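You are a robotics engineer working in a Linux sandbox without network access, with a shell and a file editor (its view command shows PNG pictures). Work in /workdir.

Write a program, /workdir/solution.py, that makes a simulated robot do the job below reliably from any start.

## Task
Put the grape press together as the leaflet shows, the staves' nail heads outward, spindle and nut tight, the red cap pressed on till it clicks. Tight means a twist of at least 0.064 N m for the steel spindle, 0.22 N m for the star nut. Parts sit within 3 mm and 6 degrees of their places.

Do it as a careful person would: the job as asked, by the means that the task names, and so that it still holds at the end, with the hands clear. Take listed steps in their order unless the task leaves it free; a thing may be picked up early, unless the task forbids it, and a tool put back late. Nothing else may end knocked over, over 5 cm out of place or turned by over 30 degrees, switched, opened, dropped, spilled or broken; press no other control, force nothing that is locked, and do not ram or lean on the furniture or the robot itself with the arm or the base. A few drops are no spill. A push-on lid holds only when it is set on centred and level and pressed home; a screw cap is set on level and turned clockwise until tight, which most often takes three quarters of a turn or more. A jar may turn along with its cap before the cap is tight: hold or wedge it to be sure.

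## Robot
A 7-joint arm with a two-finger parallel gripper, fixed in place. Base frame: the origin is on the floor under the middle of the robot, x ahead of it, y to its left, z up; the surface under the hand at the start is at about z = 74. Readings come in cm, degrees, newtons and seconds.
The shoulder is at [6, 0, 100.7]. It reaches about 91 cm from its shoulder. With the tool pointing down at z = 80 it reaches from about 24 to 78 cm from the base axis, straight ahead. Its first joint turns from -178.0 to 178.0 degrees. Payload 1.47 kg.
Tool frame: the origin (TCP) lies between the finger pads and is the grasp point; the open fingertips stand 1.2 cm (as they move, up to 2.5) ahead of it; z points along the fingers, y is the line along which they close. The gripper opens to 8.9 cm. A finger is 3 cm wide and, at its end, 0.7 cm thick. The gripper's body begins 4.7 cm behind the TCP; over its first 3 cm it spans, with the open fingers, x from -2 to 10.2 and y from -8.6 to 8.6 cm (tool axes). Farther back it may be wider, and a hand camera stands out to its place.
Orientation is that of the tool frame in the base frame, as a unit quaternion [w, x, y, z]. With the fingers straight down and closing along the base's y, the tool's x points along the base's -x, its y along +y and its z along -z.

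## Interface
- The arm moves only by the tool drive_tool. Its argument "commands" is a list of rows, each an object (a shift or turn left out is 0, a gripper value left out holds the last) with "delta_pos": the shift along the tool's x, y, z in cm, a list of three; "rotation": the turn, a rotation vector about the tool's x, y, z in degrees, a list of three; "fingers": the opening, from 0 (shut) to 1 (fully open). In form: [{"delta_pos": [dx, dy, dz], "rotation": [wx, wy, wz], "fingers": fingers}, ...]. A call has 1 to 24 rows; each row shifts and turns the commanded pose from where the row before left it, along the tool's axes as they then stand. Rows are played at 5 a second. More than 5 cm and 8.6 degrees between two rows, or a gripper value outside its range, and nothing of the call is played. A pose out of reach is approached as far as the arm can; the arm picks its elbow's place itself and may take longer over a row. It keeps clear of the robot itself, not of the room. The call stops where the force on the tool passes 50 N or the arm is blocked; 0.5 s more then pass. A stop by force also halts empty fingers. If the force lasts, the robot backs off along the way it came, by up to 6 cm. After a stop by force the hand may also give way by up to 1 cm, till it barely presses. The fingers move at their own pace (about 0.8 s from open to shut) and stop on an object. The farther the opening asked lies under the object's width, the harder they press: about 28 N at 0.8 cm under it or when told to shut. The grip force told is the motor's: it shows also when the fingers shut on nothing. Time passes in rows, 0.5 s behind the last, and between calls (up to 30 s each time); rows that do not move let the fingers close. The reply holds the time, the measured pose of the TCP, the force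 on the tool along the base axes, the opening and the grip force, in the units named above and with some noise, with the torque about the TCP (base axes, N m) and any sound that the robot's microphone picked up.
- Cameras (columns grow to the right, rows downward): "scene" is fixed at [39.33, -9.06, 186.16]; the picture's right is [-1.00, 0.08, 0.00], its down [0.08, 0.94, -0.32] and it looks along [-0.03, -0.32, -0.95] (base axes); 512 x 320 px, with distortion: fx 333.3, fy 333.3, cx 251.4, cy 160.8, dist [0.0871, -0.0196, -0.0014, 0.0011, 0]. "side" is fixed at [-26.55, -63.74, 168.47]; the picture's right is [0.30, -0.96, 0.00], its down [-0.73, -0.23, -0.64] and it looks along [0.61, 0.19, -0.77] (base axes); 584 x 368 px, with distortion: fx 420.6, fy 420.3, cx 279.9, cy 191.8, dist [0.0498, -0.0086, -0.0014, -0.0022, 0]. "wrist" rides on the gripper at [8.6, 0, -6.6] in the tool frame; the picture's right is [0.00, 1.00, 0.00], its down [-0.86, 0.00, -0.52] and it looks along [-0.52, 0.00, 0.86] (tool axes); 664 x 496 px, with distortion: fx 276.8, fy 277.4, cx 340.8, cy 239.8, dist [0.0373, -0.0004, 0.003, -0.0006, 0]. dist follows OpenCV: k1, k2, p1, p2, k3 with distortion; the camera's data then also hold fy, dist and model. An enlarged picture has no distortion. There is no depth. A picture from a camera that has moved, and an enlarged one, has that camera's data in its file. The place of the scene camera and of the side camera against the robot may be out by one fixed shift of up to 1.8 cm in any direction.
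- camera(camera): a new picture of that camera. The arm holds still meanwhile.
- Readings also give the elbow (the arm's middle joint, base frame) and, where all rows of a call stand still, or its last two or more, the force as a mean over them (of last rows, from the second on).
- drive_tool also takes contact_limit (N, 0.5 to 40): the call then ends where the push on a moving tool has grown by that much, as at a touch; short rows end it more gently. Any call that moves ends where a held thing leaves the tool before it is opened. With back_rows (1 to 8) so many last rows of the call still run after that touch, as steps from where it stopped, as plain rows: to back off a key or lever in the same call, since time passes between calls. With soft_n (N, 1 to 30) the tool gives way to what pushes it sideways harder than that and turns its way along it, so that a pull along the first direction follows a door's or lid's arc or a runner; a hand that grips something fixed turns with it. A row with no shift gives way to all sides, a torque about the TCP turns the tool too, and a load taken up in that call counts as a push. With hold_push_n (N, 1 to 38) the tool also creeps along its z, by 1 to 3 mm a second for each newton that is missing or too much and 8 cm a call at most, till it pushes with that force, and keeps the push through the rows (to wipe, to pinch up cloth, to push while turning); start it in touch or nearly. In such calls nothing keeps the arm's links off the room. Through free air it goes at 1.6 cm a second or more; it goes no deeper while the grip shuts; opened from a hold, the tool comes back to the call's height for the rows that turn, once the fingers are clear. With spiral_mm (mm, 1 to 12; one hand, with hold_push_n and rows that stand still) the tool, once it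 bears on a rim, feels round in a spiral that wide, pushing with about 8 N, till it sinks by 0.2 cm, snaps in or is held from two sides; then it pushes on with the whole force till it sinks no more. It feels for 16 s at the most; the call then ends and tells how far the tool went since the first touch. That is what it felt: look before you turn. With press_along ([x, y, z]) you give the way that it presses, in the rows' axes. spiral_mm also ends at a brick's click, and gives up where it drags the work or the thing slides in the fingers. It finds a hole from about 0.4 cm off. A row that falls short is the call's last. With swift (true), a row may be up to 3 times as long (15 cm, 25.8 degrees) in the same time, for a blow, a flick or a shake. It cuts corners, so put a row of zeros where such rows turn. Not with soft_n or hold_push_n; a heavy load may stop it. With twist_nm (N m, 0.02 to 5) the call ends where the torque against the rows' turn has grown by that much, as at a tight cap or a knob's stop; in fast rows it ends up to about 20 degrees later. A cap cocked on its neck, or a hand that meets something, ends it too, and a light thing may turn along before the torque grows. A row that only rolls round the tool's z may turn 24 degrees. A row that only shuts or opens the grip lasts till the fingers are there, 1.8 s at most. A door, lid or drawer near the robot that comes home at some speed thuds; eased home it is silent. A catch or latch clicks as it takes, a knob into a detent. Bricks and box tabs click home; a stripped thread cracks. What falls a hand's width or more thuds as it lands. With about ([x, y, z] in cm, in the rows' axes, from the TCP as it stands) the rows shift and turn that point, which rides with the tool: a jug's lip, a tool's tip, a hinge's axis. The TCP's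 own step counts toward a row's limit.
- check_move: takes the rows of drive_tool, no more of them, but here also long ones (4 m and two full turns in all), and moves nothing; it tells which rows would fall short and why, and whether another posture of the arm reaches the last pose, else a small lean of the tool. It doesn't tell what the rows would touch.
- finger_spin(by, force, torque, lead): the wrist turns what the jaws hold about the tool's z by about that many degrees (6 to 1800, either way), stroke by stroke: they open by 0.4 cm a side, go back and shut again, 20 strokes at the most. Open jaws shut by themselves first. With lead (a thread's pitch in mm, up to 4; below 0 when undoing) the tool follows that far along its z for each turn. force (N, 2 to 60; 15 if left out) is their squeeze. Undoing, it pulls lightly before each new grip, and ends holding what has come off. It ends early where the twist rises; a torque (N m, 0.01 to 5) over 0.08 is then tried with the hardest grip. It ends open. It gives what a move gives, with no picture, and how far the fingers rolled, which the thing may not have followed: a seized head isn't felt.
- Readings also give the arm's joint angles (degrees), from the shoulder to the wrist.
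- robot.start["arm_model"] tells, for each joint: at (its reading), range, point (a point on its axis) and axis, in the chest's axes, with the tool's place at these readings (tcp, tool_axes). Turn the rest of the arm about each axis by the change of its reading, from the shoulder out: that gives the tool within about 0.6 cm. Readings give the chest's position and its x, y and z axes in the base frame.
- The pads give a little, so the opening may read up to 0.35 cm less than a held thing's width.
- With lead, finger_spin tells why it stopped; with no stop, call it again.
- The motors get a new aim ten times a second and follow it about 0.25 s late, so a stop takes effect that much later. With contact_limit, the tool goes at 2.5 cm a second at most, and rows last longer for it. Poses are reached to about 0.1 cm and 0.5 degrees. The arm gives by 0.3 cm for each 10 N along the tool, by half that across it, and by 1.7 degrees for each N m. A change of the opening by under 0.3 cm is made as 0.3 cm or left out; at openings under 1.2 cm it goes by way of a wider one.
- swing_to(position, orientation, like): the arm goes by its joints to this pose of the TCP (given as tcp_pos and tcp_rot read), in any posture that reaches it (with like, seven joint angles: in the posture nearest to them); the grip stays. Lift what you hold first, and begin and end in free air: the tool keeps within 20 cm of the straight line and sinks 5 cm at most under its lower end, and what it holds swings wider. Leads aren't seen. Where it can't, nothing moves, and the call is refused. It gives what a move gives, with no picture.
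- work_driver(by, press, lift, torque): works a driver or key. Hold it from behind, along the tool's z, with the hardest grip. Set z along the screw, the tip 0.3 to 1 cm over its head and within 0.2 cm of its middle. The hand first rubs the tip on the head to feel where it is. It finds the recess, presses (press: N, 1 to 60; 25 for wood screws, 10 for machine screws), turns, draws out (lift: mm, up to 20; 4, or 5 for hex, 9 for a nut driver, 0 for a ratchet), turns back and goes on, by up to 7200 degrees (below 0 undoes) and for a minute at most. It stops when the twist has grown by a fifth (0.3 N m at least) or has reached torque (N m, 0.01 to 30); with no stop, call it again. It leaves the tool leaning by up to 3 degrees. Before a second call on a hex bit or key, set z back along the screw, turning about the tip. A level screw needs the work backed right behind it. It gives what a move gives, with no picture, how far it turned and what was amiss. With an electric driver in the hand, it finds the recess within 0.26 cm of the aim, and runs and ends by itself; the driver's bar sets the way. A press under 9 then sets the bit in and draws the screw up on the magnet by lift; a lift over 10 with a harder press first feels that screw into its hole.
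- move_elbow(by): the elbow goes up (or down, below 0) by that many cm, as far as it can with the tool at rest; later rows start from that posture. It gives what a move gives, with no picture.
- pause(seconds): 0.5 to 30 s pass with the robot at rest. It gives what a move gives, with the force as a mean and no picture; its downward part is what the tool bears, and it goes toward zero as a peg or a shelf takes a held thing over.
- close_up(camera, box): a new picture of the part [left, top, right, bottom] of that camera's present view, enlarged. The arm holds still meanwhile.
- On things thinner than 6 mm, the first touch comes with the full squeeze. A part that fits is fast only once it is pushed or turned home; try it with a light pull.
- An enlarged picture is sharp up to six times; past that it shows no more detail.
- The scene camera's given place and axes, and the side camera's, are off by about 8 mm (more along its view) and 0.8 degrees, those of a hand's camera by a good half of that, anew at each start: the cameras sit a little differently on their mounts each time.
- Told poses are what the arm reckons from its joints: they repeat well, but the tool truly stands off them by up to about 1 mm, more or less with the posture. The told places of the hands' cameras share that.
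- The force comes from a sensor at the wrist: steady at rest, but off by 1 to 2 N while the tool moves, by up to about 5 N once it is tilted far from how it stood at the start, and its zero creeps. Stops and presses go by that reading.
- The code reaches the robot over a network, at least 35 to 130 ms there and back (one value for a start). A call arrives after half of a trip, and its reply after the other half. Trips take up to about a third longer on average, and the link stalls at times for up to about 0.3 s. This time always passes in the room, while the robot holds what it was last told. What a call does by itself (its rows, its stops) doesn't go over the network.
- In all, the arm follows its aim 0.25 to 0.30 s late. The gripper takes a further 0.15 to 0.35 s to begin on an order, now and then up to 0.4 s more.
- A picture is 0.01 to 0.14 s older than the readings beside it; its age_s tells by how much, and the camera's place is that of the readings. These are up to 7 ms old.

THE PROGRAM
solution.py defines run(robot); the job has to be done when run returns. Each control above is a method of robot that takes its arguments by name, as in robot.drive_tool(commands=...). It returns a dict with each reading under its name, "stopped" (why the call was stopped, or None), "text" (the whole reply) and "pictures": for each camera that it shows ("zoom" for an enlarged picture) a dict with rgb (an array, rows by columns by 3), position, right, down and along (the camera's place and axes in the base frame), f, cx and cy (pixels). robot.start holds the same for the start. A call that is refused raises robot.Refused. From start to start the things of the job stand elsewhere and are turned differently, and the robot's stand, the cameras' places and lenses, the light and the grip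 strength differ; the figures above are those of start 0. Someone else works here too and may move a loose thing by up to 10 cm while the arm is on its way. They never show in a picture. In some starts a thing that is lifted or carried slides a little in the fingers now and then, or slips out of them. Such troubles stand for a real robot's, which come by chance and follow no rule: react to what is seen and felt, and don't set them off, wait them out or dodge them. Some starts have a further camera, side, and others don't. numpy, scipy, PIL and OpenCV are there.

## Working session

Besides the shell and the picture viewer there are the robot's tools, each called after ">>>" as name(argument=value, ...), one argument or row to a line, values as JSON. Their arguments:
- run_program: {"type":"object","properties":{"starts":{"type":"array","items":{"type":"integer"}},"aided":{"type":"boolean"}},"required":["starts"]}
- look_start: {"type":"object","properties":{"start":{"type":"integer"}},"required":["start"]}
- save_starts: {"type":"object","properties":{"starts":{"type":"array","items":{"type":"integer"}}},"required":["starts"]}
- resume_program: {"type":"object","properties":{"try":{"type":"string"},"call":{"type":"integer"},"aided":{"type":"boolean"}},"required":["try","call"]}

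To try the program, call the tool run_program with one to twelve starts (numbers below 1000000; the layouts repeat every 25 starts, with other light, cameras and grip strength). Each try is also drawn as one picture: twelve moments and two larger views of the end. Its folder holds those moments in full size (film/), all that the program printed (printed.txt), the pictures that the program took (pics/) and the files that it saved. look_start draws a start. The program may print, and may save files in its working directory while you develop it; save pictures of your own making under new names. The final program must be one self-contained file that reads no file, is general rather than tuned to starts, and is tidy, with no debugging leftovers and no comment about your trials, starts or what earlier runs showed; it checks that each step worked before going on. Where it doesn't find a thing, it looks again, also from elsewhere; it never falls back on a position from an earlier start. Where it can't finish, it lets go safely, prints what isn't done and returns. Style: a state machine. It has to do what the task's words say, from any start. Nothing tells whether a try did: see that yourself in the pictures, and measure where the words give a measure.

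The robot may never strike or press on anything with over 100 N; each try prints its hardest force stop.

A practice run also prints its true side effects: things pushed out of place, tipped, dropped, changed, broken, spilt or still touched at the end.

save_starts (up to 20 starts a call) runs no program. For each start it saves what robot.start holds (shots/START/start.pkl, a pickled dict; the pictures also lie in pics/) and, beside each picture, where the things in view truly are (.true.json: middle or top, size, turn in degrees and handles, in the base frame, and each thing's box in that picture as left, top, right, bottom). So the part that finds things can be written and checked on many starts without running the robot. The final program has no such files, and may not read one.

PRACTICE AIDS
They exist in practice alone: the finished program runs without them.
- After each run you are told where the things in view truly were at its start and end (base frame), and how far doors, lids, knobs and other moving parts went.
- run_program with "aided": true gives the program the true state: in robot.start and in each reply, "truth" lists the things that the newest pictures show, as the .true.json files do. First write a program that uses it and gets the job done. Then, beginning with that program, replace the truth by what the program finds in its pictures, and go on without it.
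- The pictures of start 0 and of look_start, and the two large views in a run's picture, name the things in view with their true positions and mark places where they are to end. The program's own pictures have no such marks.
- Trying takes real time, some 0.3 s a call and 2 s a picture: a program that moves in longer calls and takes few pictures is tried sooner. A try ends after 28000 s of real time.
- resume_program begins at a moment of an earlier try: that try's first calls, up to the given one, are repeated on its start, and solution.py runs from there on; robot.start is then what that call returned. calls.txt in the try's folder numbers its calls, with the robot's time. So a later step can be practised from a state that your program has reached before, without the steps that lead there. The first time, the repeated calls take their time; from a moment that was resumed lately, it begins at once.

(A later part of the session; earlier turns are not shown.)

>>> run_program(
  starts=[264,265,266,267,269,270,271,272,273,254,256,259],
)

```text
start 264: the program ran to its end; ended at 1509 s after 841 calls; force stops 0; side effects: none; picture: runs/041_start264/film.png
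truly, at the start (base frame, cm): press pan middle [54.0, 44.0, 78.3], turned -44.0 degrees; oak stave middle [16.3, 50.0, 79.2], turned -42.0 degrees; oak stave middle [19.7, 53.7, 79.2], turned -42.0 degrees; oak stave middle [23.0, 57.4, 79.2], turned -42.0 degrees; oak stave middle [26.4, 61.2, 79.2], turned -42.0 degrees; oak stave middle [29.7, 64.9, 79.2], turned -42.0 degrees; oak stave middle [20.0, 46.7, 79.2], turned -42.0 degrees; oak stave middle [23.4, 50.4, 79.2], turned -42.0 degrees; oak stave middle [26.7, 54.1, 79.2], turned -42.0 degrees; oak stave middle [30.1, 57.8, 79.2], turned -42.0 degrees; oak stave middle [33.4, 61.5, 79.2], turned -42.0 degrees; drain grid middle [74.3, 30.6, 75.7], turned -60.0 degrees; iron hoop middle [34.1, 35.1, 74.7], turned -46.0 degrees; pressing board middle [68.1, 21.9, 78.0], turned -49.0 degrees; pressing board middle [84.1, 11.9, 78.0], turned 76.0 degrees; thrust plate middle [49.1, 18.6, 74.5], turned 118.0 degrees
truly, at the end (base frame, cm): press pan middle [51.8, 41.6, 78.3], turned -44.0 degrees; oak stave middle [49.0, 50.7, 85.4], turned 172.0 degrees; oak stave middle [45.5, 50.1, 85.4], turned -152.0 degrees; oak stave middle [43.0, 47.5, 85.4], turned -116.0 degrees; oak stave middle [42.5, 43.9, 85.4], turned -80.0 degrees; oak stave middle [44.2, 40.8, 85.4], turned -44.0 degrees; oak stave middle [52.2, 49.2, 85.4], turned 136.0 degrees; oak stave middle [53.9, 46.0, 85.4], turned 100.0 degrees; oak stave middle [53.4, 42.5, 85.4], turned 65.0 degrees; oak stave middle [51.0, 39.9, 85.4], turned 29.0 degrees; oak stave middle [47.5, 39.2, 85.4], turned -7.0 degrees; drain grid middle [48.3, 45.0, 82.7], turned -54.0 degrees; iron hoop middle [48.2, 45.0, 88.9], turned -44.0 degrees; pressing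 board middle [50.2, 46.9, 86.6], turned -44.0 degrees; pressing board middle [46.4, 43.0, 86.6], turned 136.0 degrees; thrust plate middle [48.2, 44.9, 91.1], turned 134.0 degrees
Trouble in 'find': the hoop is not to be seen
Trouble in 'carry': it slipped out of the fingers
Trouble in 'carry': it slipped out of the fingers
The press is put together.

start 265: the program ran to its end; ended at 1055 s after 621 calls; force stops 0; side effects: none; picture: runs/041_start265/film.png
truly, at the start (base frame, cm): press pan middle [31.0, 49.7, 78.3], turned -43.0 degrees; oak stave middle [-2.4, 57.3, 79.2], turned -51.0 degrees; oak stave middle [1.4, 60.5, 79.2], turned -51.0 degrees; oak stave middle [5.3, 63.6, 79.2], turned -51.0 degrees; oak stave middle [9.2, 66.8, 79.2], turned -51.0 degrees; oak stave middle [13.0, 70.0, 79.2], turned -51.0 degrees; oak stave middle [0.7, 53.4, 79.2], turned -51.0 degrees; oak stave middle [4.6, 56.6, 79.2], turned -51.0 degrees; oak stave middle [8.5, 59.8, 79.2], turned -51.0 degrees; oak stave middle [12.3, 62.9, 79.2], turned -51.0 degrees; oak stave middle [16.2, 66.1, 79.2], turned -51.0 degrees; drain grid middle [53.0, 39.5, 75.7], turned -30.0 degrees; iron hoop middle [13.8, 38.3, 74.7], turned -42.0 degrees; pressing board middle [47.7, 4.6, 78.0], turned -162.0 degrees; pressing board middle [60.1, 29.5, 78.0], turned 60.0 degrees; thrust plate middle [29.1, 28.9, 74.5], turned -50.0 degrees
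truly, at the end (base frame, cm): press pan middle [31.0, 49.7, 78.3], turned -43.0 degrees; oak stave middle [24.6, 58.1, 85.4], turned -151.0 degrees; oak stave middle [22.2, 55.5, 85.4], turned -115.0 degrees; oak stave middle [21.8, 52.0, 85.4], turned -79.0 degrees; oak stave middle [30.2, 48.0, 85.4], turned 29.0 degrees; oak stave middle [26.7, 47.3, 85.4], turned -8.0 degrees; oak stave middle [28.2, 58.8, 85.4], turned 173.0 degrees; oak stave middle [31.4, 57.3, 85.4], turned 137.0 degrees; oak stave middle [33.2, 54.2, 85.4], turned 101.0 degrees; oak stave middle [32.7, 50.6, 85.4], turned 65.0 degrees; oak stave middle [23.5, 48.9, 85.4], turned -43.0 degrees; drain grid middle [27.4, 53.1, 82.7], turned -11.0 degrees; iron hoop middle [27.5, 53.1, 88.9], turned -43.0 degrees; pressing board middle [29.4, 55.1, 86.6], turned -43.0 degrees; pressing board middle [25.6, 51.2, 86.6], turned 137.0 degrees; thrust plate middle [27.4, 53.1, 91.1], turned -54.0 degrees
The press is put together.

start 266: the program ran to its end; ended at 1209 s after 689 calls; force stops 0; side effects: none; picture: runs/041_start266/film.png
truly, at the start (base frame, cm): press pan middle [66.0, -0.5, 78.3], turned -89.0 degrees; oak stave middle [44.7, 27.8, 79.2], turned -87.0 degrees; oak stave middle [49.7, 28.1, 79.2], turned -87.0 degrees; oak stave middle [54.7, 28.4, 79.2], turned -87.0 degrees; oak stave middle [59.7, 28.7, 79.2], turned -87.0 degrees; oak stave middle [64.6, 29.0, 79.2], turned -87.0 degrees; oak stave middle [45.0, 22.8, 79.2], turned -87.0 degrees; oak stave middle [50.0, 23.1, 79.2], turned -87.0 degrees; oak stave middle [55.0, 23.4, 79.2], turned -87.0 degrees; oak stave middle [60.0, 23.7, 79.2], turned -87.0 degrees; oak stave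 middle [64.9, 24.0, 79.2], turned -87.0 degrees; drain grid middle [67.3, -23.0, 75.7], turned -174.0 degrees; iron hoop middle [43.3, 6.2, 74.7], turned -86.0 degrees; pressing board middle [54.9, -30.0, 78.0], turned -73.0 degrees; pressing board middle [65.8, -39.5, 78.0], turned 8.0 degrees; thrust plate middle [48.6, -9.4, 74.5], turned -108.0 degrees
truly, at the end (base frame, cm): press pan middle [66.0, -0.5, 78.3], turned -89.0 degrees; oak stave middle [70.6, 7.9, 85.4], turned 127.0 degrees; oak stave middle [67.6, 9.9, 85.4], turned 163.0 degrees; oak stave middle [64.0, 9.8, 85.4], turned -161.0 degrees; oak stave middle [61.2, 7.7, 85.4], turned -125.0 degrees; oak stave middle [60.2, 4.3, 85.4], turned -89.0 degrees; oak stave middle [71.8, 4.5, 85.4], turned 91.0 degrees; oak stave middle [70.7, 1.0, 85.4], turned 55.0 degrees; oak stave middle [67.8, -1.1, 85.4], turned 19.0 degrees; oak stave middle [64.2, -1.2, 85.4], turned -17.0 degrees; oak stave middle [61.3, 0.9, 85.4], turned -53.0 degrees; drain grid middle [65.9, 4.4, 82.7], turned -142.0 degrees; iron hoop middle [66.0, 4.4, 88.9], turned -89.0 degrees; pressing board middle [68.7, 4.5, 86.6], turned -89.0 degrees; pressing board middle [63.3, 4.4, 86.6], turned 91.0 degrees; thrust plate middle [66.0, 4.5, 91.1], turned -98.0 degrees
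Trouble in 'carry': it slipped out of the fingers
Trouble in 'grasp': the fingers missed the pressing board
The press is put together.

start 267: the program ran to its end; ended at 984 s after 582 calls; force stops 0; side effects: none; picture: runs/041_start267/film.png
truly, at the start (base frame, cm): press pan middle [64.3, -8.7, 78.3], turned -83.0 degrees; oak stave middle [58.0, 23.2, 79.2], turned -93.0 degrees; oak stave middle [63.0, 22.9, 79.2], turned -93.0 degrees; oak stave middle [68.0, 22.6, 79.2], turned -93.0 degrees; oak stave middle [73.0, 22.4, 79.2], turned -93.0 degrees; oak stave middle [78.0, 22.1, 79.2], turned -93.0 degrees; oak stave middle [57.7, 18.2, 79.2], turned -93.0 degrees; oak stave middle [62.7, 17.9, 79.2], turned -93.0 degrees; oak stave middle [67.7, 17.7, 79.2], turned -93.0 degrees; oak stave middle [72.7, 17.4, 79.2], turned -93.0 degrees; oak stave middle [77.7, 17.1, 79.2], turned -93.0 degrees; drain grid middle [70.7, -35.2, 75.7], turned 44.0 degrees; iron hoop middle [41.8, 2.3, 74.7], turned -88.0 degrees; pressing board middle [54.0, -31.8, 78.0], turned 173.0 degrees; pressing board middle [64.5, -52.5, 78.0], turned 66.0 degrees; thrust plate middle [45.7, -21.0, 74.5], turned -44.0 degrees
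truly, at the end (base frame, cm): press pan middle [64.3, -8.7, 78.3], turned -83.0 degrees; oak stave middle [68.8, -6.7, 85.4], turned 60.0 degrees; oak stave middle [66.1, -9.1, 85.4], turned 25.0 degrees; oak stave middle [62.6, -9.5, 85.4], turned -11.0 degrees; oak stave middle [59.5, -7.8, 85.4], turned -47.0 degrees; oak stave middle [58.0, -4.6, 85.4], turned -83.0 degrees; oak stave middle [69.5, -3.2, 85.4], turned 97.0 degrees; oak stave middle [68.1, 0.1, 85.4], turned 133.0 degrees; oak stave middle [64.9, 1.8, 85.4], turned 169.0 degrees; oak stave middle [61.3, 1.4, 85.4], turned -155.0 degrees; oak stave middle [58.7, -1.0, 85.4], turned -119.0 degrees; drain grid middle [63.8, -3.8, 82.7], turned 61.0 degrees; iron hoop middle [63.8, -3.8, 88.9], turned 97.0 degrees; pressing board middle [66.5, -3.5, 86.6], turned -84.0 degrees; pressing board middle [61.0, -4.1, 86.6], turned 97.0 degrees; thrust plate middle [63.8, -3.9, 91.1], turned -6.0 degrees
The press is put together.

start 269: the program ran to its end; ended at 940 s after 578 calls; force stops 0; side effects: none; picture: runs/041_start269/film.png
truly, at the start (base frame, cm): press pan middle [69.9, 0.4, 78.3], turned -104.0 degrees; oak stave middle [48.9, 28.6, 79.2], turned -94.0 degrees; oak stave middle [53.9, 28.2, 79.2], turned -94.0 degrees; oak stave middle [58.9, 27.9, 79.2], turned -94.0 degrees; oak stave middle [63.9, 27.6, 79.2], turned -94.0 degrees; oak stave middle [68.9, 27.2, 79.2], turned -94.0 degrees; oak stave middle [48.6, 23.6, 79.2], turned -94.0 degrees; oak stave middle [53.6, 23.2, 79.2], turned -94.0 degrees; oak stave middle [58.6, 22.9, 79.2], turned -94.0 degrees; oak stave middle [63.6, 22.6, 79.2], turned -94.0 degrees; oak stave middle [68.6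, 22.2, 79.2], turned -94.0 degrees; drain grid middle [76.9, -25.4, 75.7], turned 22.0 degrees; iron hoop middle [48.0, 6.5, 74.7], turned -93.0 degrees; pressing board middle [61.8, -27.6, 78.0], turned -121.0 degrees; pressing board middle [65.1, -37.8, 78.0], turned -4.0 degrees; thrust plate middle [44.1, -12.4, 74.5], turned 100.0 degrees
truly, at the end (base frame, cm): press pan middle [66.1, 0.6, 78.3], turned -105.0 degrees; oak stave middle [73.0, 3.8, 85.4], turned 75.0 degrees; oak stave middle [71.1, 0.8, 85.4], turned 39.0 degrees; oak stave middle [67.7, -0.5, 85.4], turned 3.0 degrees; oak stave middle [64.3, 0.5, 85.4], turned -33.0 degrees; oak stave middle [62.0, 3.3, 85.4], turned -69.0 degrees; oak stave middle [72.8, 7.4, 85.4], turned 111.0 degrees; oak stave middle [70.6, 10.2, 85.4], turned 147.0 degrees; oak stave middle [67.1, 11.1, 85.4], turned -177.0 degrees; oak stave middle [63.8, 9.9, 85.4], turned -142.0 degrees; oak stave middle [61.8, 6.8, 85.4], turned -105.0 degrees; drain grid middle [67.4, 5.4, 82.7], turned 40.0 degrees; iron hoop middle [67.4, 5.4, 88.9], turned -105.0 degrees; pressing board middle [69.9, 4.6, 86.6], turned -105.0 degrees; pressing board middle [64.8, 6.1, 86.6], turned 75.0 degrees; thrust plate middle [67.4, 5.3, 91.1], turned 92.0 degrees
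The press is put together.

start 270: the program ran to its end; ended at 1058 s after 613 calls; force stops 0; side effects: none; picture: runs/041_start270/film.png
truly, at the start (base frame, cm): press pan middle [49.8, 42.0, 78.3], turned -50.0 degrees; oak stave middle [14.4, 50.6, 79.2], turned -41.0 degrees; oak stave middle [17.7, 54.4, 79.2], turned -41.0 degrees; oak stave middle [21.0, 58.2, 79.2], turned -41.0 degrees; oak stave middle [24.2, 61.9, 79.2], turned -41.0 degrees; oak stave middle [27.5, 65.7, 79.2], turned -41.0 degrees; oak stave middle [18.2, 47.3, 79.2], turned -41.0 degrees; oak stave middle [21.5, 51.1, 79.2], turned -41.0 degrees; oak stave middle [24.7, 54.9, 79.2], turned -41.0 degrees; oak stave middle [28.0, 58.7, 79.2], turned -41.0 degrees; oak stave middle [31.3, 62.5, 79.2], turned -41.0 degrees; drain grid middle [71.0, 27.5, 75.7], turned -58.0 degrees; iron hoop middle [27.6, 32.1, 74.7], turned 160.0 degrees; pressing board middle [56.6, 16.7, 78.0], turned -56.0 degrees; pressing board middle [82.1, 17.5, 78.0], turned -22.0 degrees; thrust plate middle [43.2, 18.0, 74.5], turned 155.0 degrees
truly, at the end (base frame, cm): press pan middle [49.8, 42.0, 78.3], turned -50.0 degrees; oak stave middle [48.0, 51.4, 85.4], turned 166.0 degrees; oak stave middle [44.4, 51.1, 85.4], turned -157.0 degrees; oak stave middle [41.7, 48.8, 85.4], turned -122.0 degrees; oak stave middle [40.9, 45.3, 85.4], turned -86.0 degrees; oak stave middle [42.2, 42.0, 85.4], turned -49.0 degrees; oak stave middle [51.1, 49.5, 85.4], turned 130.0 degrees; oak stave middle [52.5, 46.2, 85.4], turned 94.0 degrees; oak stave middle [51.6, 42.7, 85.4], turned 58.0 degrees; oak stave middle [48.9, 40.4, 85.4], turned 22.0 degrees; oak stave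 middle [45.3, 40.1, 85.4], turned -14.0 degrees; drain grid middle [46.6, 45.8, 82.7], turned -45.0 degrees; iron hoop middle [46.7, 45.8, 88.9], turned -50.0 degrees; pressing board middle [48.8, 47.5, 86.6], turned -50.0 degrees; pressing board middle [44.6, 44.0, 86.6], turned 131.0 degrees; thrust plate middle [46.6, 45.8, 91.1], turned 165.0 degrees
The press is put together.

start 271: the program ran to its end; ended at 1079 s after 626 calls; force stops 0; side effects: none; picture: runs/041_start271/film.png
truly, at the start (base frame, cm): press pan middle [37.4, 54.2, 78.3], turned -44.0 degrees; oak stave middle [3.8, 63.9, 79.2], turned -44.0 degrees; oak stave middle [7.3, 67.4, 79.2], turned -44.0 degrees; oak stave middle [10.8, 71.0, 79.2], turned -44.0 degrees; oak stave middle [14.3, 74.6, 79.2], turned -44.0 degrees; oak stave middle [17.8, 78.1, 79.2], turned -44.0 degrees; oak stave middle [7.4, 60.4, 79.2], turned -44.0 degrees; oak stave middle [10.9, 63.9, 79.2], turned -44.0 degrees; oak stave middle [14.4, 67.5, 79.2], turned -44.0 degrees; oak stave middle [17.9, 71.1, 79.2], turned -44.0 degrees; oak stave middle [21.4, 74.6, 79.2], turned -44.0 degrees; drain grid middle [56.0, 42.1, 75.7], turned 45.0 degrees; iron hoop middle [16.0, 47.5, 74.7], turned -38.0 degrees; pressing board middle [52.4, 12.9, 78.0], turned -117.0 degrees; pressing board middle [67.7, 29.2, 78.0], turned 85.0 degrees; thrust plate middle [29.5, 35.3, 74.5], turned -66.0 degrees
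truly, at the end (base frame, cm): press pan middle [36.2, 52.3, 78.3], turned -45.0 degrees; oak stave middle [36.9, 59.9, 85.4], turned 134.0 degrees; oak stave middle [38.5, 56.7, 85.4], turned 99.0 degrees; oak stave middle [37.9, 53.2, 85.4], turned 63.0 degrees; oak stave middle [35.4, 50.6, 85.4], turned 27.0 degrees; oak stave middle [31.9, 50.1, 85.4], turned -9.0 degrees; oak stave middle [33.7, 61.5, 85.4], turned 171.0 degrees; oak stave middle [30.1, 60.9, 85.4], turned -153.0 degrees; oak stave middle [27.6, 58.4, 85.4], turned -117.0 degrees; oak stave middle [27.0, 54.9, 85.4], turned -81.0 degrees; oak stave middle [28.7, 51.7, 85.4], turned -45.0 degrees; drain grid middle [32.7, 55.8, 82.7], turned 63.0 degrees; iron hoop middle [32.8, 55.8, 88.9], turned 135.0 degrees; pressing board middle [34.7, 57.6, 86.6], turned -45.0 degrees; pressing board middle [30.9, 54.0, 86.6], turned 135.0 degrees; thrust plate middle [32.8, 55.8, 91.1], turned -71.0 degrees
The press is put together.

start 272: the program ran to its end; ended at 1078 s after 607 calls; force stops 0; side effects: none; picture: runs/041_start272/film.png
truly, at the start (base frame, cm): press pan middle [70.0, 1.6, 78.3], turned 89.0 degrees; oak stave middle [50.3, 27.5, 79.2], turned -89.0 degrees; oak stave middle [55.3, 27.6, 79.2], turned -89.0 degrees; oak stave middle [60.3, 27.7, 79.2], turned -89.0 degrees; oak stave middle [65.3, 27.7, 79.2], turned -89.0 degrees; oak stave middle [70.3, 27.8, 79.2], turned -89.0 degrees; oak stave middle [50.4, 22.5, 79.2], turned -89.0 degrees; oak stave middle [55.4, 22.6, 79.2], turned -89.0 degrees; oak stave middle [60.4, 22.7, 79.2], turned -89.0 degrees; oak stave middle [65.4, 22.7, 79.2], turned -89.0 degrees; oak stave middle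 [70.4, 22.8, 79.2], turned -89.0 degrees; drain grid middle [72.4, -27.2, 75.7], turned -113.0 degrees; iron hoop middle [47.6, 6.8, 74.7], turned -81.0 degrees; pressing board middle [59.2, -29.0, 78.0], turned 94.0 degrees; pressing board middle [70.6, -46.8, 78.0], turned -24.0 degrees; thrust plate middle [43.9, -16.2, 74.5], turned -8.0 degrees
truly, at the end (base frame, cm): press pan middle [67.8, 1.8, 78.3], turned 89.0 degrees; oak stave middle [72.3, -6.6, 85.4], turned 53.0 degrees; oak stave middle [69.4, -8.6, 85.4], turned 17.0 degrees; oak stave middle [65.8, -8.5, 85.4], turned -19.0 degrees; oak stave middle [62.9, -6.4, 85.4], turned -55.0 degrees; oak stave middle [61.9, -2.9, 85.4], turned -92.0 degrees; oak stave middle [73.5, -3.2, 85.4], turned 89.0 degrees; oak stave middle [72.5, 0.2, 85.4], turned 125.0 degrees; oak stave middle [69.6, 2.4, 85.4], turned 161.0 degrees; oak stave middle [66.0, 2.5, 85.4], turned -164.0 degrees; oak stave middle [63.0, 0.4, 85.4], turned -128.0 degrees; drain grid middle [67.7, -3.1, 82.7], turned -84.0 degrees; iron hoop middle [67.7, -3.1, 88.9], turned 88.0 degrees; pressing board middle [70.4, -3.2, 86.6], turned -91.0 degrees; pressing board middle [65.0, -3.0, 86.6], turned 88.0 degrees; thrust plate middle [67.7, -3.1, 91.1], turned 21.0 degrees
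The press is put together.

start 273: the program ran to its end; ended at 941 s after 582 calls; force stops 0; side effects: none; picture: runs/041_start273/film.png
truly, at the start (base frame, cm): press pan middle [43.7, 46.2, 78.3], turned -53.0 degrees; oak stave middle [9.5, 53.2, 79.2], turned -46.0 degrees; oak stave middle [13.1, 56.7, 79.2], turned -46.0 degrees; oak stave middle [16.7, 60.1, 79.2], turned -46.0 degrees; oak stave middle [20.3, 63.6, 79.2], turned -46.0 degrees; oak stave middle [23.9, 67.1, 79.2], turned -46.0 degrees; oak stave middle [13.0, 49.6, 79.2], turned -46.0 degrees; oak stave middle [16.6, 53.1, 79.2], turned -46.0 degrees; oak stave middle [20.2, 56.5, 79.2], turned -46.0 degrees; oak stave middle [23.8, 60.0, 79.2], turned -46.0 degrees; oak stave middle [27.4, 63.4, 79.2], turned -46.0 degrees; drain grid middle [61.1, 30.6, 75.7], turned -55.0 degrees; iron hoop middle [24.2, 35.7, 74.7], turned -41.0 degrees; pressing board middle [51.8, 20.0, 78.0], turned -79.0 degrees; pressing board middle [73.9, 23.3, 78.0], turned 27.0 degrees; thrust plate middle [38.9, 27.4, 74.5], turned 132.0 degrees
truly, at the end (base frame, cm): press pan middle [43.7, 46.2, 78.3], turned -53.0 degrees; oak stave middle [42.4, 55.7, 85.4], turned 163.0 degrees; oak stave middle [38.8, 55.6, 85.4], turned -161.0 degrees; oak stave middle [35.9, 53.4, 85.4], turned -125.0 degrees; oak stave middle [35.0, 50.0, 85.4], turned -89.0 degrees; oak stave middle [36.1, 46.6, 85.4], turned -53.0 degrees; oak stave middle [45.4, 53.7, 85.4], turned 127.0 degrees; oak stave middle [46.6, 50.2, 85.4], turned 90.0 degrees; oak stave middle [45.5, 46.8, 85.4], turned 55.0 degrees; oak stave middle [42.6, 44.6, 85.4], turned 19.0 degrees; oak stave middle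 [39.0, 44.6, 85.4], turned -17.0 degrees; drain grid middle [40.8, 50.1, 82.7], turned -27.0 degrees; iron hoop middle [40.8, 50.2, 88.9], turned -53.0 degrees; pressing board middle [42.9, 51.8, 86.6], turned -53.0 degrees; pressing board middle [38.7, 48.6, 86.6], turned 128.0 degrees; thrust plate middle [40.8, 50.2, 91.1], turned 140.0 degrees
The press is put together.

start 254: the program ran to its end; ended at 1185 s after 632 calls; force stops 0; side effects: none; picture: runs/041_start254/film.png
truly, at the start (base frame, cm): press pan middle [57.5, 6.4, 78.3], turned -94.0 degrees; oak stave middle [47.0, 41.0, 79.2], turned -80.0 degrees; oak stave middle [51.9, 41.9, 79.2], turned -80.0 degrees; oak stave middle [56.8, 42.8, 79.2], turned -80.0 degrees; oak stave middle [61.7, 43.7, 79.2], turned -80.0 degrees; oak stave middle [66.7, 44.6, 79.2], turned -80.0 degrees; oak stave middle [47.9, 36.1, 79.2], turned -80.0 degrees; oak stave middle [52.8, 37.0, 79.2], turned -80.0 degrees; oak stave middle [57.7, 37.9, 79.2], turned -80.0 degrees; oak stave middle [62.6, 38.8, 79.2], turned -80.0 degrees; oak stave middle [67.6, 39.7, 79.2], turned -80.0 degrees; drain grid middle [67.6, -23.6, 75.7], turned -87.0 degrees; iron hoop middle [38.2, 17.5, 74.7], turned -86.0 degrees; pressing board middle [54.7, -19.2, 78.0], turned -157.0 degrees; pressing board middle [56.0, -32.8, 78.0], turned -123.0 degrees; thrust plate middle [39.7, -1.6, 74.5], turned -75.0 degrees
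truly, at the end (base frame, cm): press pan middle [57.5, 6.4, 78.3], turned -94.0 degrees; oak stave middle [62.8, 14.4, 85.4], turned 122.0 degrees; oak stave middle [60.0, 16.7, 85.4], turned 158.0 degrees; oak stave middle [56.4, 17.0, 85.4], turned -165.0 degrees; oak stave middle [53.4, 15.1, 85.4], turned -130.0 degrees; oak stave middle [52.0, 11.8, 85.4], turned -94.0 degrees; oak stave middle [63.7, 11.0, 85.4], turned 86.0 degrees; oak stave middle [62.3, 7.6, 85.4], turned 50.0 degrees; oak stave middle [59.3, 5.7, 85.4], turned 15.0 degrees; oak stave middle [55.7, 6.0, 85.4], turned -22.0 degrees; oak stave middle [52.9, 8.2, 85.4], turned -58.0 degrees; drain grid middle [57.9, 11.3, 82.7], turned -59.0 degrees; iron hoop middle [57.9, 11.4, 88.9], turned -94.0 degrees; pressing board middle [60.7, 11.2, 86.6], turned -93.0 degrees; pressing board middle [55.1, 11.6, 86.6], turned 86.0 degrees; thrust plate middle [57.9, 11.3, 91.1], turned -69.0 degrees
The press is put together.

start 256: the program ran to its end; ended at 1004 s after 592 calls; force stops 0; side effects: none; picture: runs/041_start256/film.png
truly, at the start (base frame, cm): press pan middle [62.1, 0.8, 78.3], turned -87.0 degrees; oak stave middle [44.6, 30.2, 79.2], turned -90.0 degrees; oak stave middle [49.6, 30.2, 79.2], turned -90.0 degrees; oak stave middle [54.6, 30.2, 79.2], turned -90.0 degrees; oak stave middle [59.6, 30.3, 79.2], turned -90.0 degrees; oak stave middle [64.6, 30.3, 79.2], turned -90.0 degrees; oak stave middle [44.7, 25.2, 79.2], turned -90.0 degrees; oak stave middle [49.7, 25.2, 79.2], turned -90.0 degrees; oak stave middle [54.7, 25.2, 79.2], turned -90.0 degrees; oak stave middle [59.7, 25.3, 79.2], turned -90.0 degrees; oak stave middle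 [64.7, 25.3, 79.2], turned -90.0 degrees; drain grid middle [62.5, -23.9, 75.7], turned 112.0 degrees; iron hoop middle [40.2, 8.0, 74.7], turned -80.0 degrees; pressing board middle [43.8, -26.1, 78.0], turned -177.0 degrees; pressing board middle [59.5, -39.4, 78.0], turned 84.0 degrees; thrust plate middle [44.5, -16.1, 74.5], turned -79.0 degrees
truly, at the end (base frame, cm): press pan middle [62.1, 0.8, 78.3], turned -87.0 degrees; oak stave middle [66.3, 9.4, 85.4], turned 130.0 degrees; oak stave middle [63.3, 11.3, 85.4], turned 165.0 degrees; oak stave middle [59.7, 11.1, 85.4], turned -158.0 degrees; oak stave middle [56.9, 8.9, 85.4], turned -122.0 degrees; oak stave middle [56.1, 5.4, 85.4], turned -87.0 degrees; oak stave middle [67.7, 6.0, 85.4], turned 93.0 degrees; oak stave middle [66.8, 2.6, 85.4], turned 57.0 degrees; oak stave middle [63.9, 0.3, 85.4], turned 22.0 degrees; oak stave middle [60.3, 0.1, 85.4], turned -15.0 degrees; oak stave middle [57.3, 2.0, 85.4], turned -51.0 degrees; drain grid middle [61.8, 5.8, 82.7], turned 143.0 degrees; iron hoop middle [61.8, 5.7, 88.9], turned -87.0 degrees; pressing board middle [64.5, 5.8, 86.6], turned -87.0 degrees; pressing board middle [59.2, 5.6, 86.6], turned 93.0 degrees; thrust plate middle [61.9, 5.8, 91.1], turned -45.0 degrees
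The press is put together.

start 259: the program ran to its end; ended at 991 s after 591 calls; force stops 0; side effects: none; picture: runs/041_start259/film.png
truly, at the start (base frame, cm): press pan middle [39.5, 47.7, 78.3], turned -44.0 degrees; oak stave middle [8.6, 60.7, 79.2], turned -47.0 degrees; oak stave middle [12.3, 64.1, 79.2], turned -47.0 degrees; oak stave middle [15.9, 67.5, 79.2], turned -47.0 degrees; oak stave middle [19.6, 71.0, 79.2], turned -47.0 degrees; oak stave middle [23.2, 74.4, 79.2], turned -47.0 degrees; oak stave middle [12.0, 57.1, 79.2], turned -47.0 degrees; oak stave middle [15.7, 60.5, 79.2], turned -47.0 degrees; oak stave middle [19.3, 63.9, 79.2], turned -47.0 degrees; oak stave middle [23.0, 67.3, 79.2], turned -47.0 degrees; oak stave middle [26.6, 70.7, 79.2], turned -47.0 degrees; drain grid middle [65.0, 31.1, 75.7], turned -50.0 degrees; iron hoop middle [21.3, 39.0, 74.7], turned -41.0 degrees; pressing board middle [55.7, 25.5, 78.0], turned -41.0 degrees; pressing board middle [75.1, 20.1, 78.0], turned -1.0 degrees; thrust plate middle [35.1, 20.0, 74.5], turned 166.0 degrees
truly, at the end (base frame, cm): press pan middle [39.6, 47.7, 78.3], turned -44.0 degrees; oak stave middle [36.9, 56.9, 85.4], turned 172.0 degrees; oak stave middle [33.3, 56.3, 85.4], turned -152.0 degrees; oak stave middle [30.8, 53.7, 85.4], turned -116.0 degrees; oak stave middle [30.3, 50.1, 85.4], turned -80.0 degrees; oak stave middle [32.0, 47.0, 85.4], turned -44.0 degrees; oak stave middle [40.1, 55.3, 85.4], turned 136.0 degrees; oak stave middle [41.8, 52.1, 85.4], turned 100.0 degrees; oak stave middle [41.3, 48.5, 85.4], turned 64.0 degrees; oak stave middle [38.7, 46.0, 85.4], turned 28.0 degrees; oak stave middle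 [35.2, 45.4, 85.4], turned -8.0 degrees; drain grid middle [36.1, 51.2, 82.7], turned 6.0 degrees; iron hoop middle [36.1, 51.2, 88.9], turned -45.0 degrees; pressing board middle [38.0, 53.1, 86.6], turned -45.0 degrees; pressing board middle [34.3, 49.3, 86.6], turned 136.0 degrees; thrust plate middle [36.1, 51.2, 91.1], turned -178.0 degrees
The press is put together.
```

```bash
cd /workdir/runs; ls 041_start264 041_start264/film; ls 041_start264/pics | tail -8; python -c "
from PIL import Image
print(Image.open('041_start264/film.png').size)"; cat /workdir/dev/t56.py
```

```text
041_start264:
calls.txt
film
film.png
pics
printed.txt
solution.py

041_start264/film:
00_0s.png
01_39s.png
02_91s.png
03_149s.png
04_254s.png
05_355s.png
06_496s.png
07_689s.png
08_953s.png
09_1120s.png
10_1309s.png
11_1509s.png
887_wrist.json
887_wrist.png
890_wrist.json
890_wrist.png
893_wrist.json
893_wrist.png
896_wrist.json
896_wrist.png
(1280, 1000)
"""Relative fit of hoop etc. to the pan in the last pictures of a final-build run: t56.py RUN x y yaw"""
from dv import *
def views_of(r,last=3,first=None):
    fs=sorted(glob.glob(f'/workdir/runs/{r}/pics/*_wrist.json'),key=lambda f:int(os.path.basename(f).split('_')[0])); V=[]
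    for f in (fs[-last:] if first is None else [fs[k] for k in first]):
        j=json.load(open(f)); j['rgb']=cv2.imread(f[:-4]+'png')[...,::-1].copy()
        cam=pose(j['position'],Rotation.from_matrix(np.c_[j['right'],j['down'],j['along']]).as_matrix())
        V.append(View(j,(cam@inv(MOUNT))[:3,3],MOUNT,4.0))
    return V
if __name__=='__main__':
    r=sys.argv[1]; P=flat(float(sys.argv[2]),float(sys.argv[3]),TABLE,float(sys.argv[4]))
    staves=[(STAVE.mesh,turn(z=18+36*k)@flat(5.78,0,7.0,90)) for k in range(10)]
    ims=[]
    for v in views_of(r):
        T,s=max((fit_pose(PAN.mesh,shift(0,0,dz)@P,[v],(.5,.5,.5,.7,.7,2),WIDE+FINE,[(m,P@U) for m,U in staves],P) for dz in(-.5,0,.5)),key=lambda f:f[1])
        H,s2=fit_pose(HOOP.mesh,T@shift(z=14.2),[v],(.3,.3,.03,.3,.3,3),WIDE+FINE,[(m,T@U) for m,U in staves])
        print(round(s,2),(inv(P)@T)[:3,3],round(s2,2),(inv(T)@H)[:3,3],rotvec(inv(T)@H))
        ims.append(crop(v,[(HOOP.mesh,T@shift(z=14.2))],apply(T,(0,0,13)),440,2))
    cv2.imwrite('/workdir/tmp/m.png',np.hstack(ims)[...,::-1])
```

View /workdir/runs/041_start264/film.png

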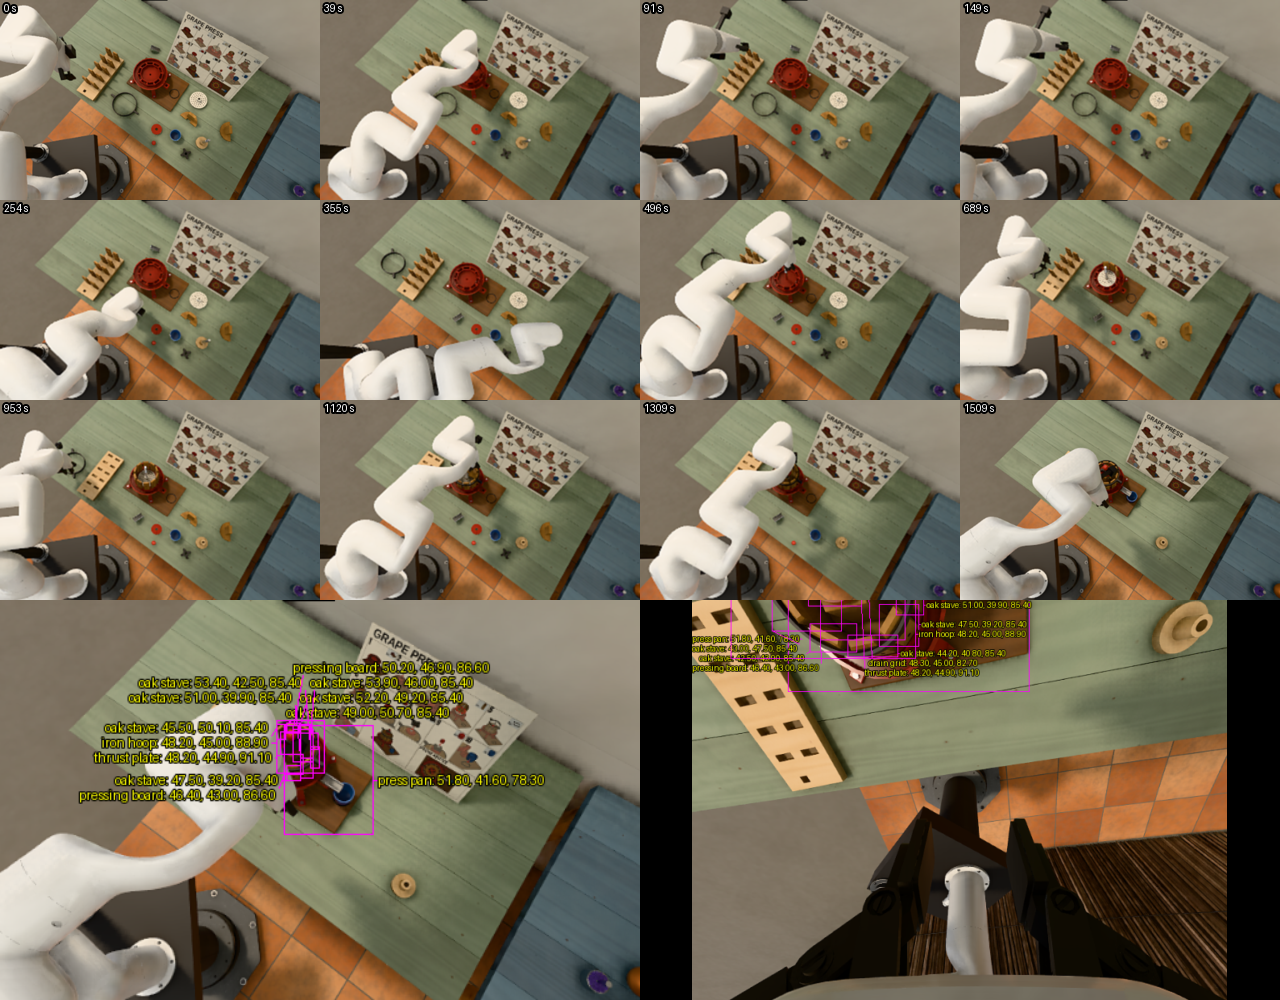

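```bash
cd /workdir; cat > dev/endm.py <<'E'
import sys,glob,os,cv2,numpy as np
run=sys.argv[1]; ds=sorted(glob.glob(f'/workdir/runs/{run}_start*'))
for part in range(0,len(ds),6):
    rows=[]
    for d in ds[part:part+6]:
        fs=sorted(glob.glob(d+'/pics/*_wrist.png'),key=lambda f:int(os.path.basename(f).split('_')[0]))[-3:]
        ims=[cv2.imread(f)[0:340,130:530] for f in fs]
        for im in ims: cv2.putText(im,d[-3:],(5,22),0,.7,(0,255,255),2)
        rows.append(np.hstack(ims))
    while len(rows)<6: rows.append(np.zeros_like(rows[0]))
    m=np.hstack([np.vstack(rows[:3]),np.vstack(rows[3:])])
    cv2.imwrite(f'/workdir/tmp/end{part//6}.png',cv2.resize(m,None,fx=.8,fy=.8,interpolation=cv2.INTER_AREA))
E
python dev/endm.py 041
```

```text
(no output)
```

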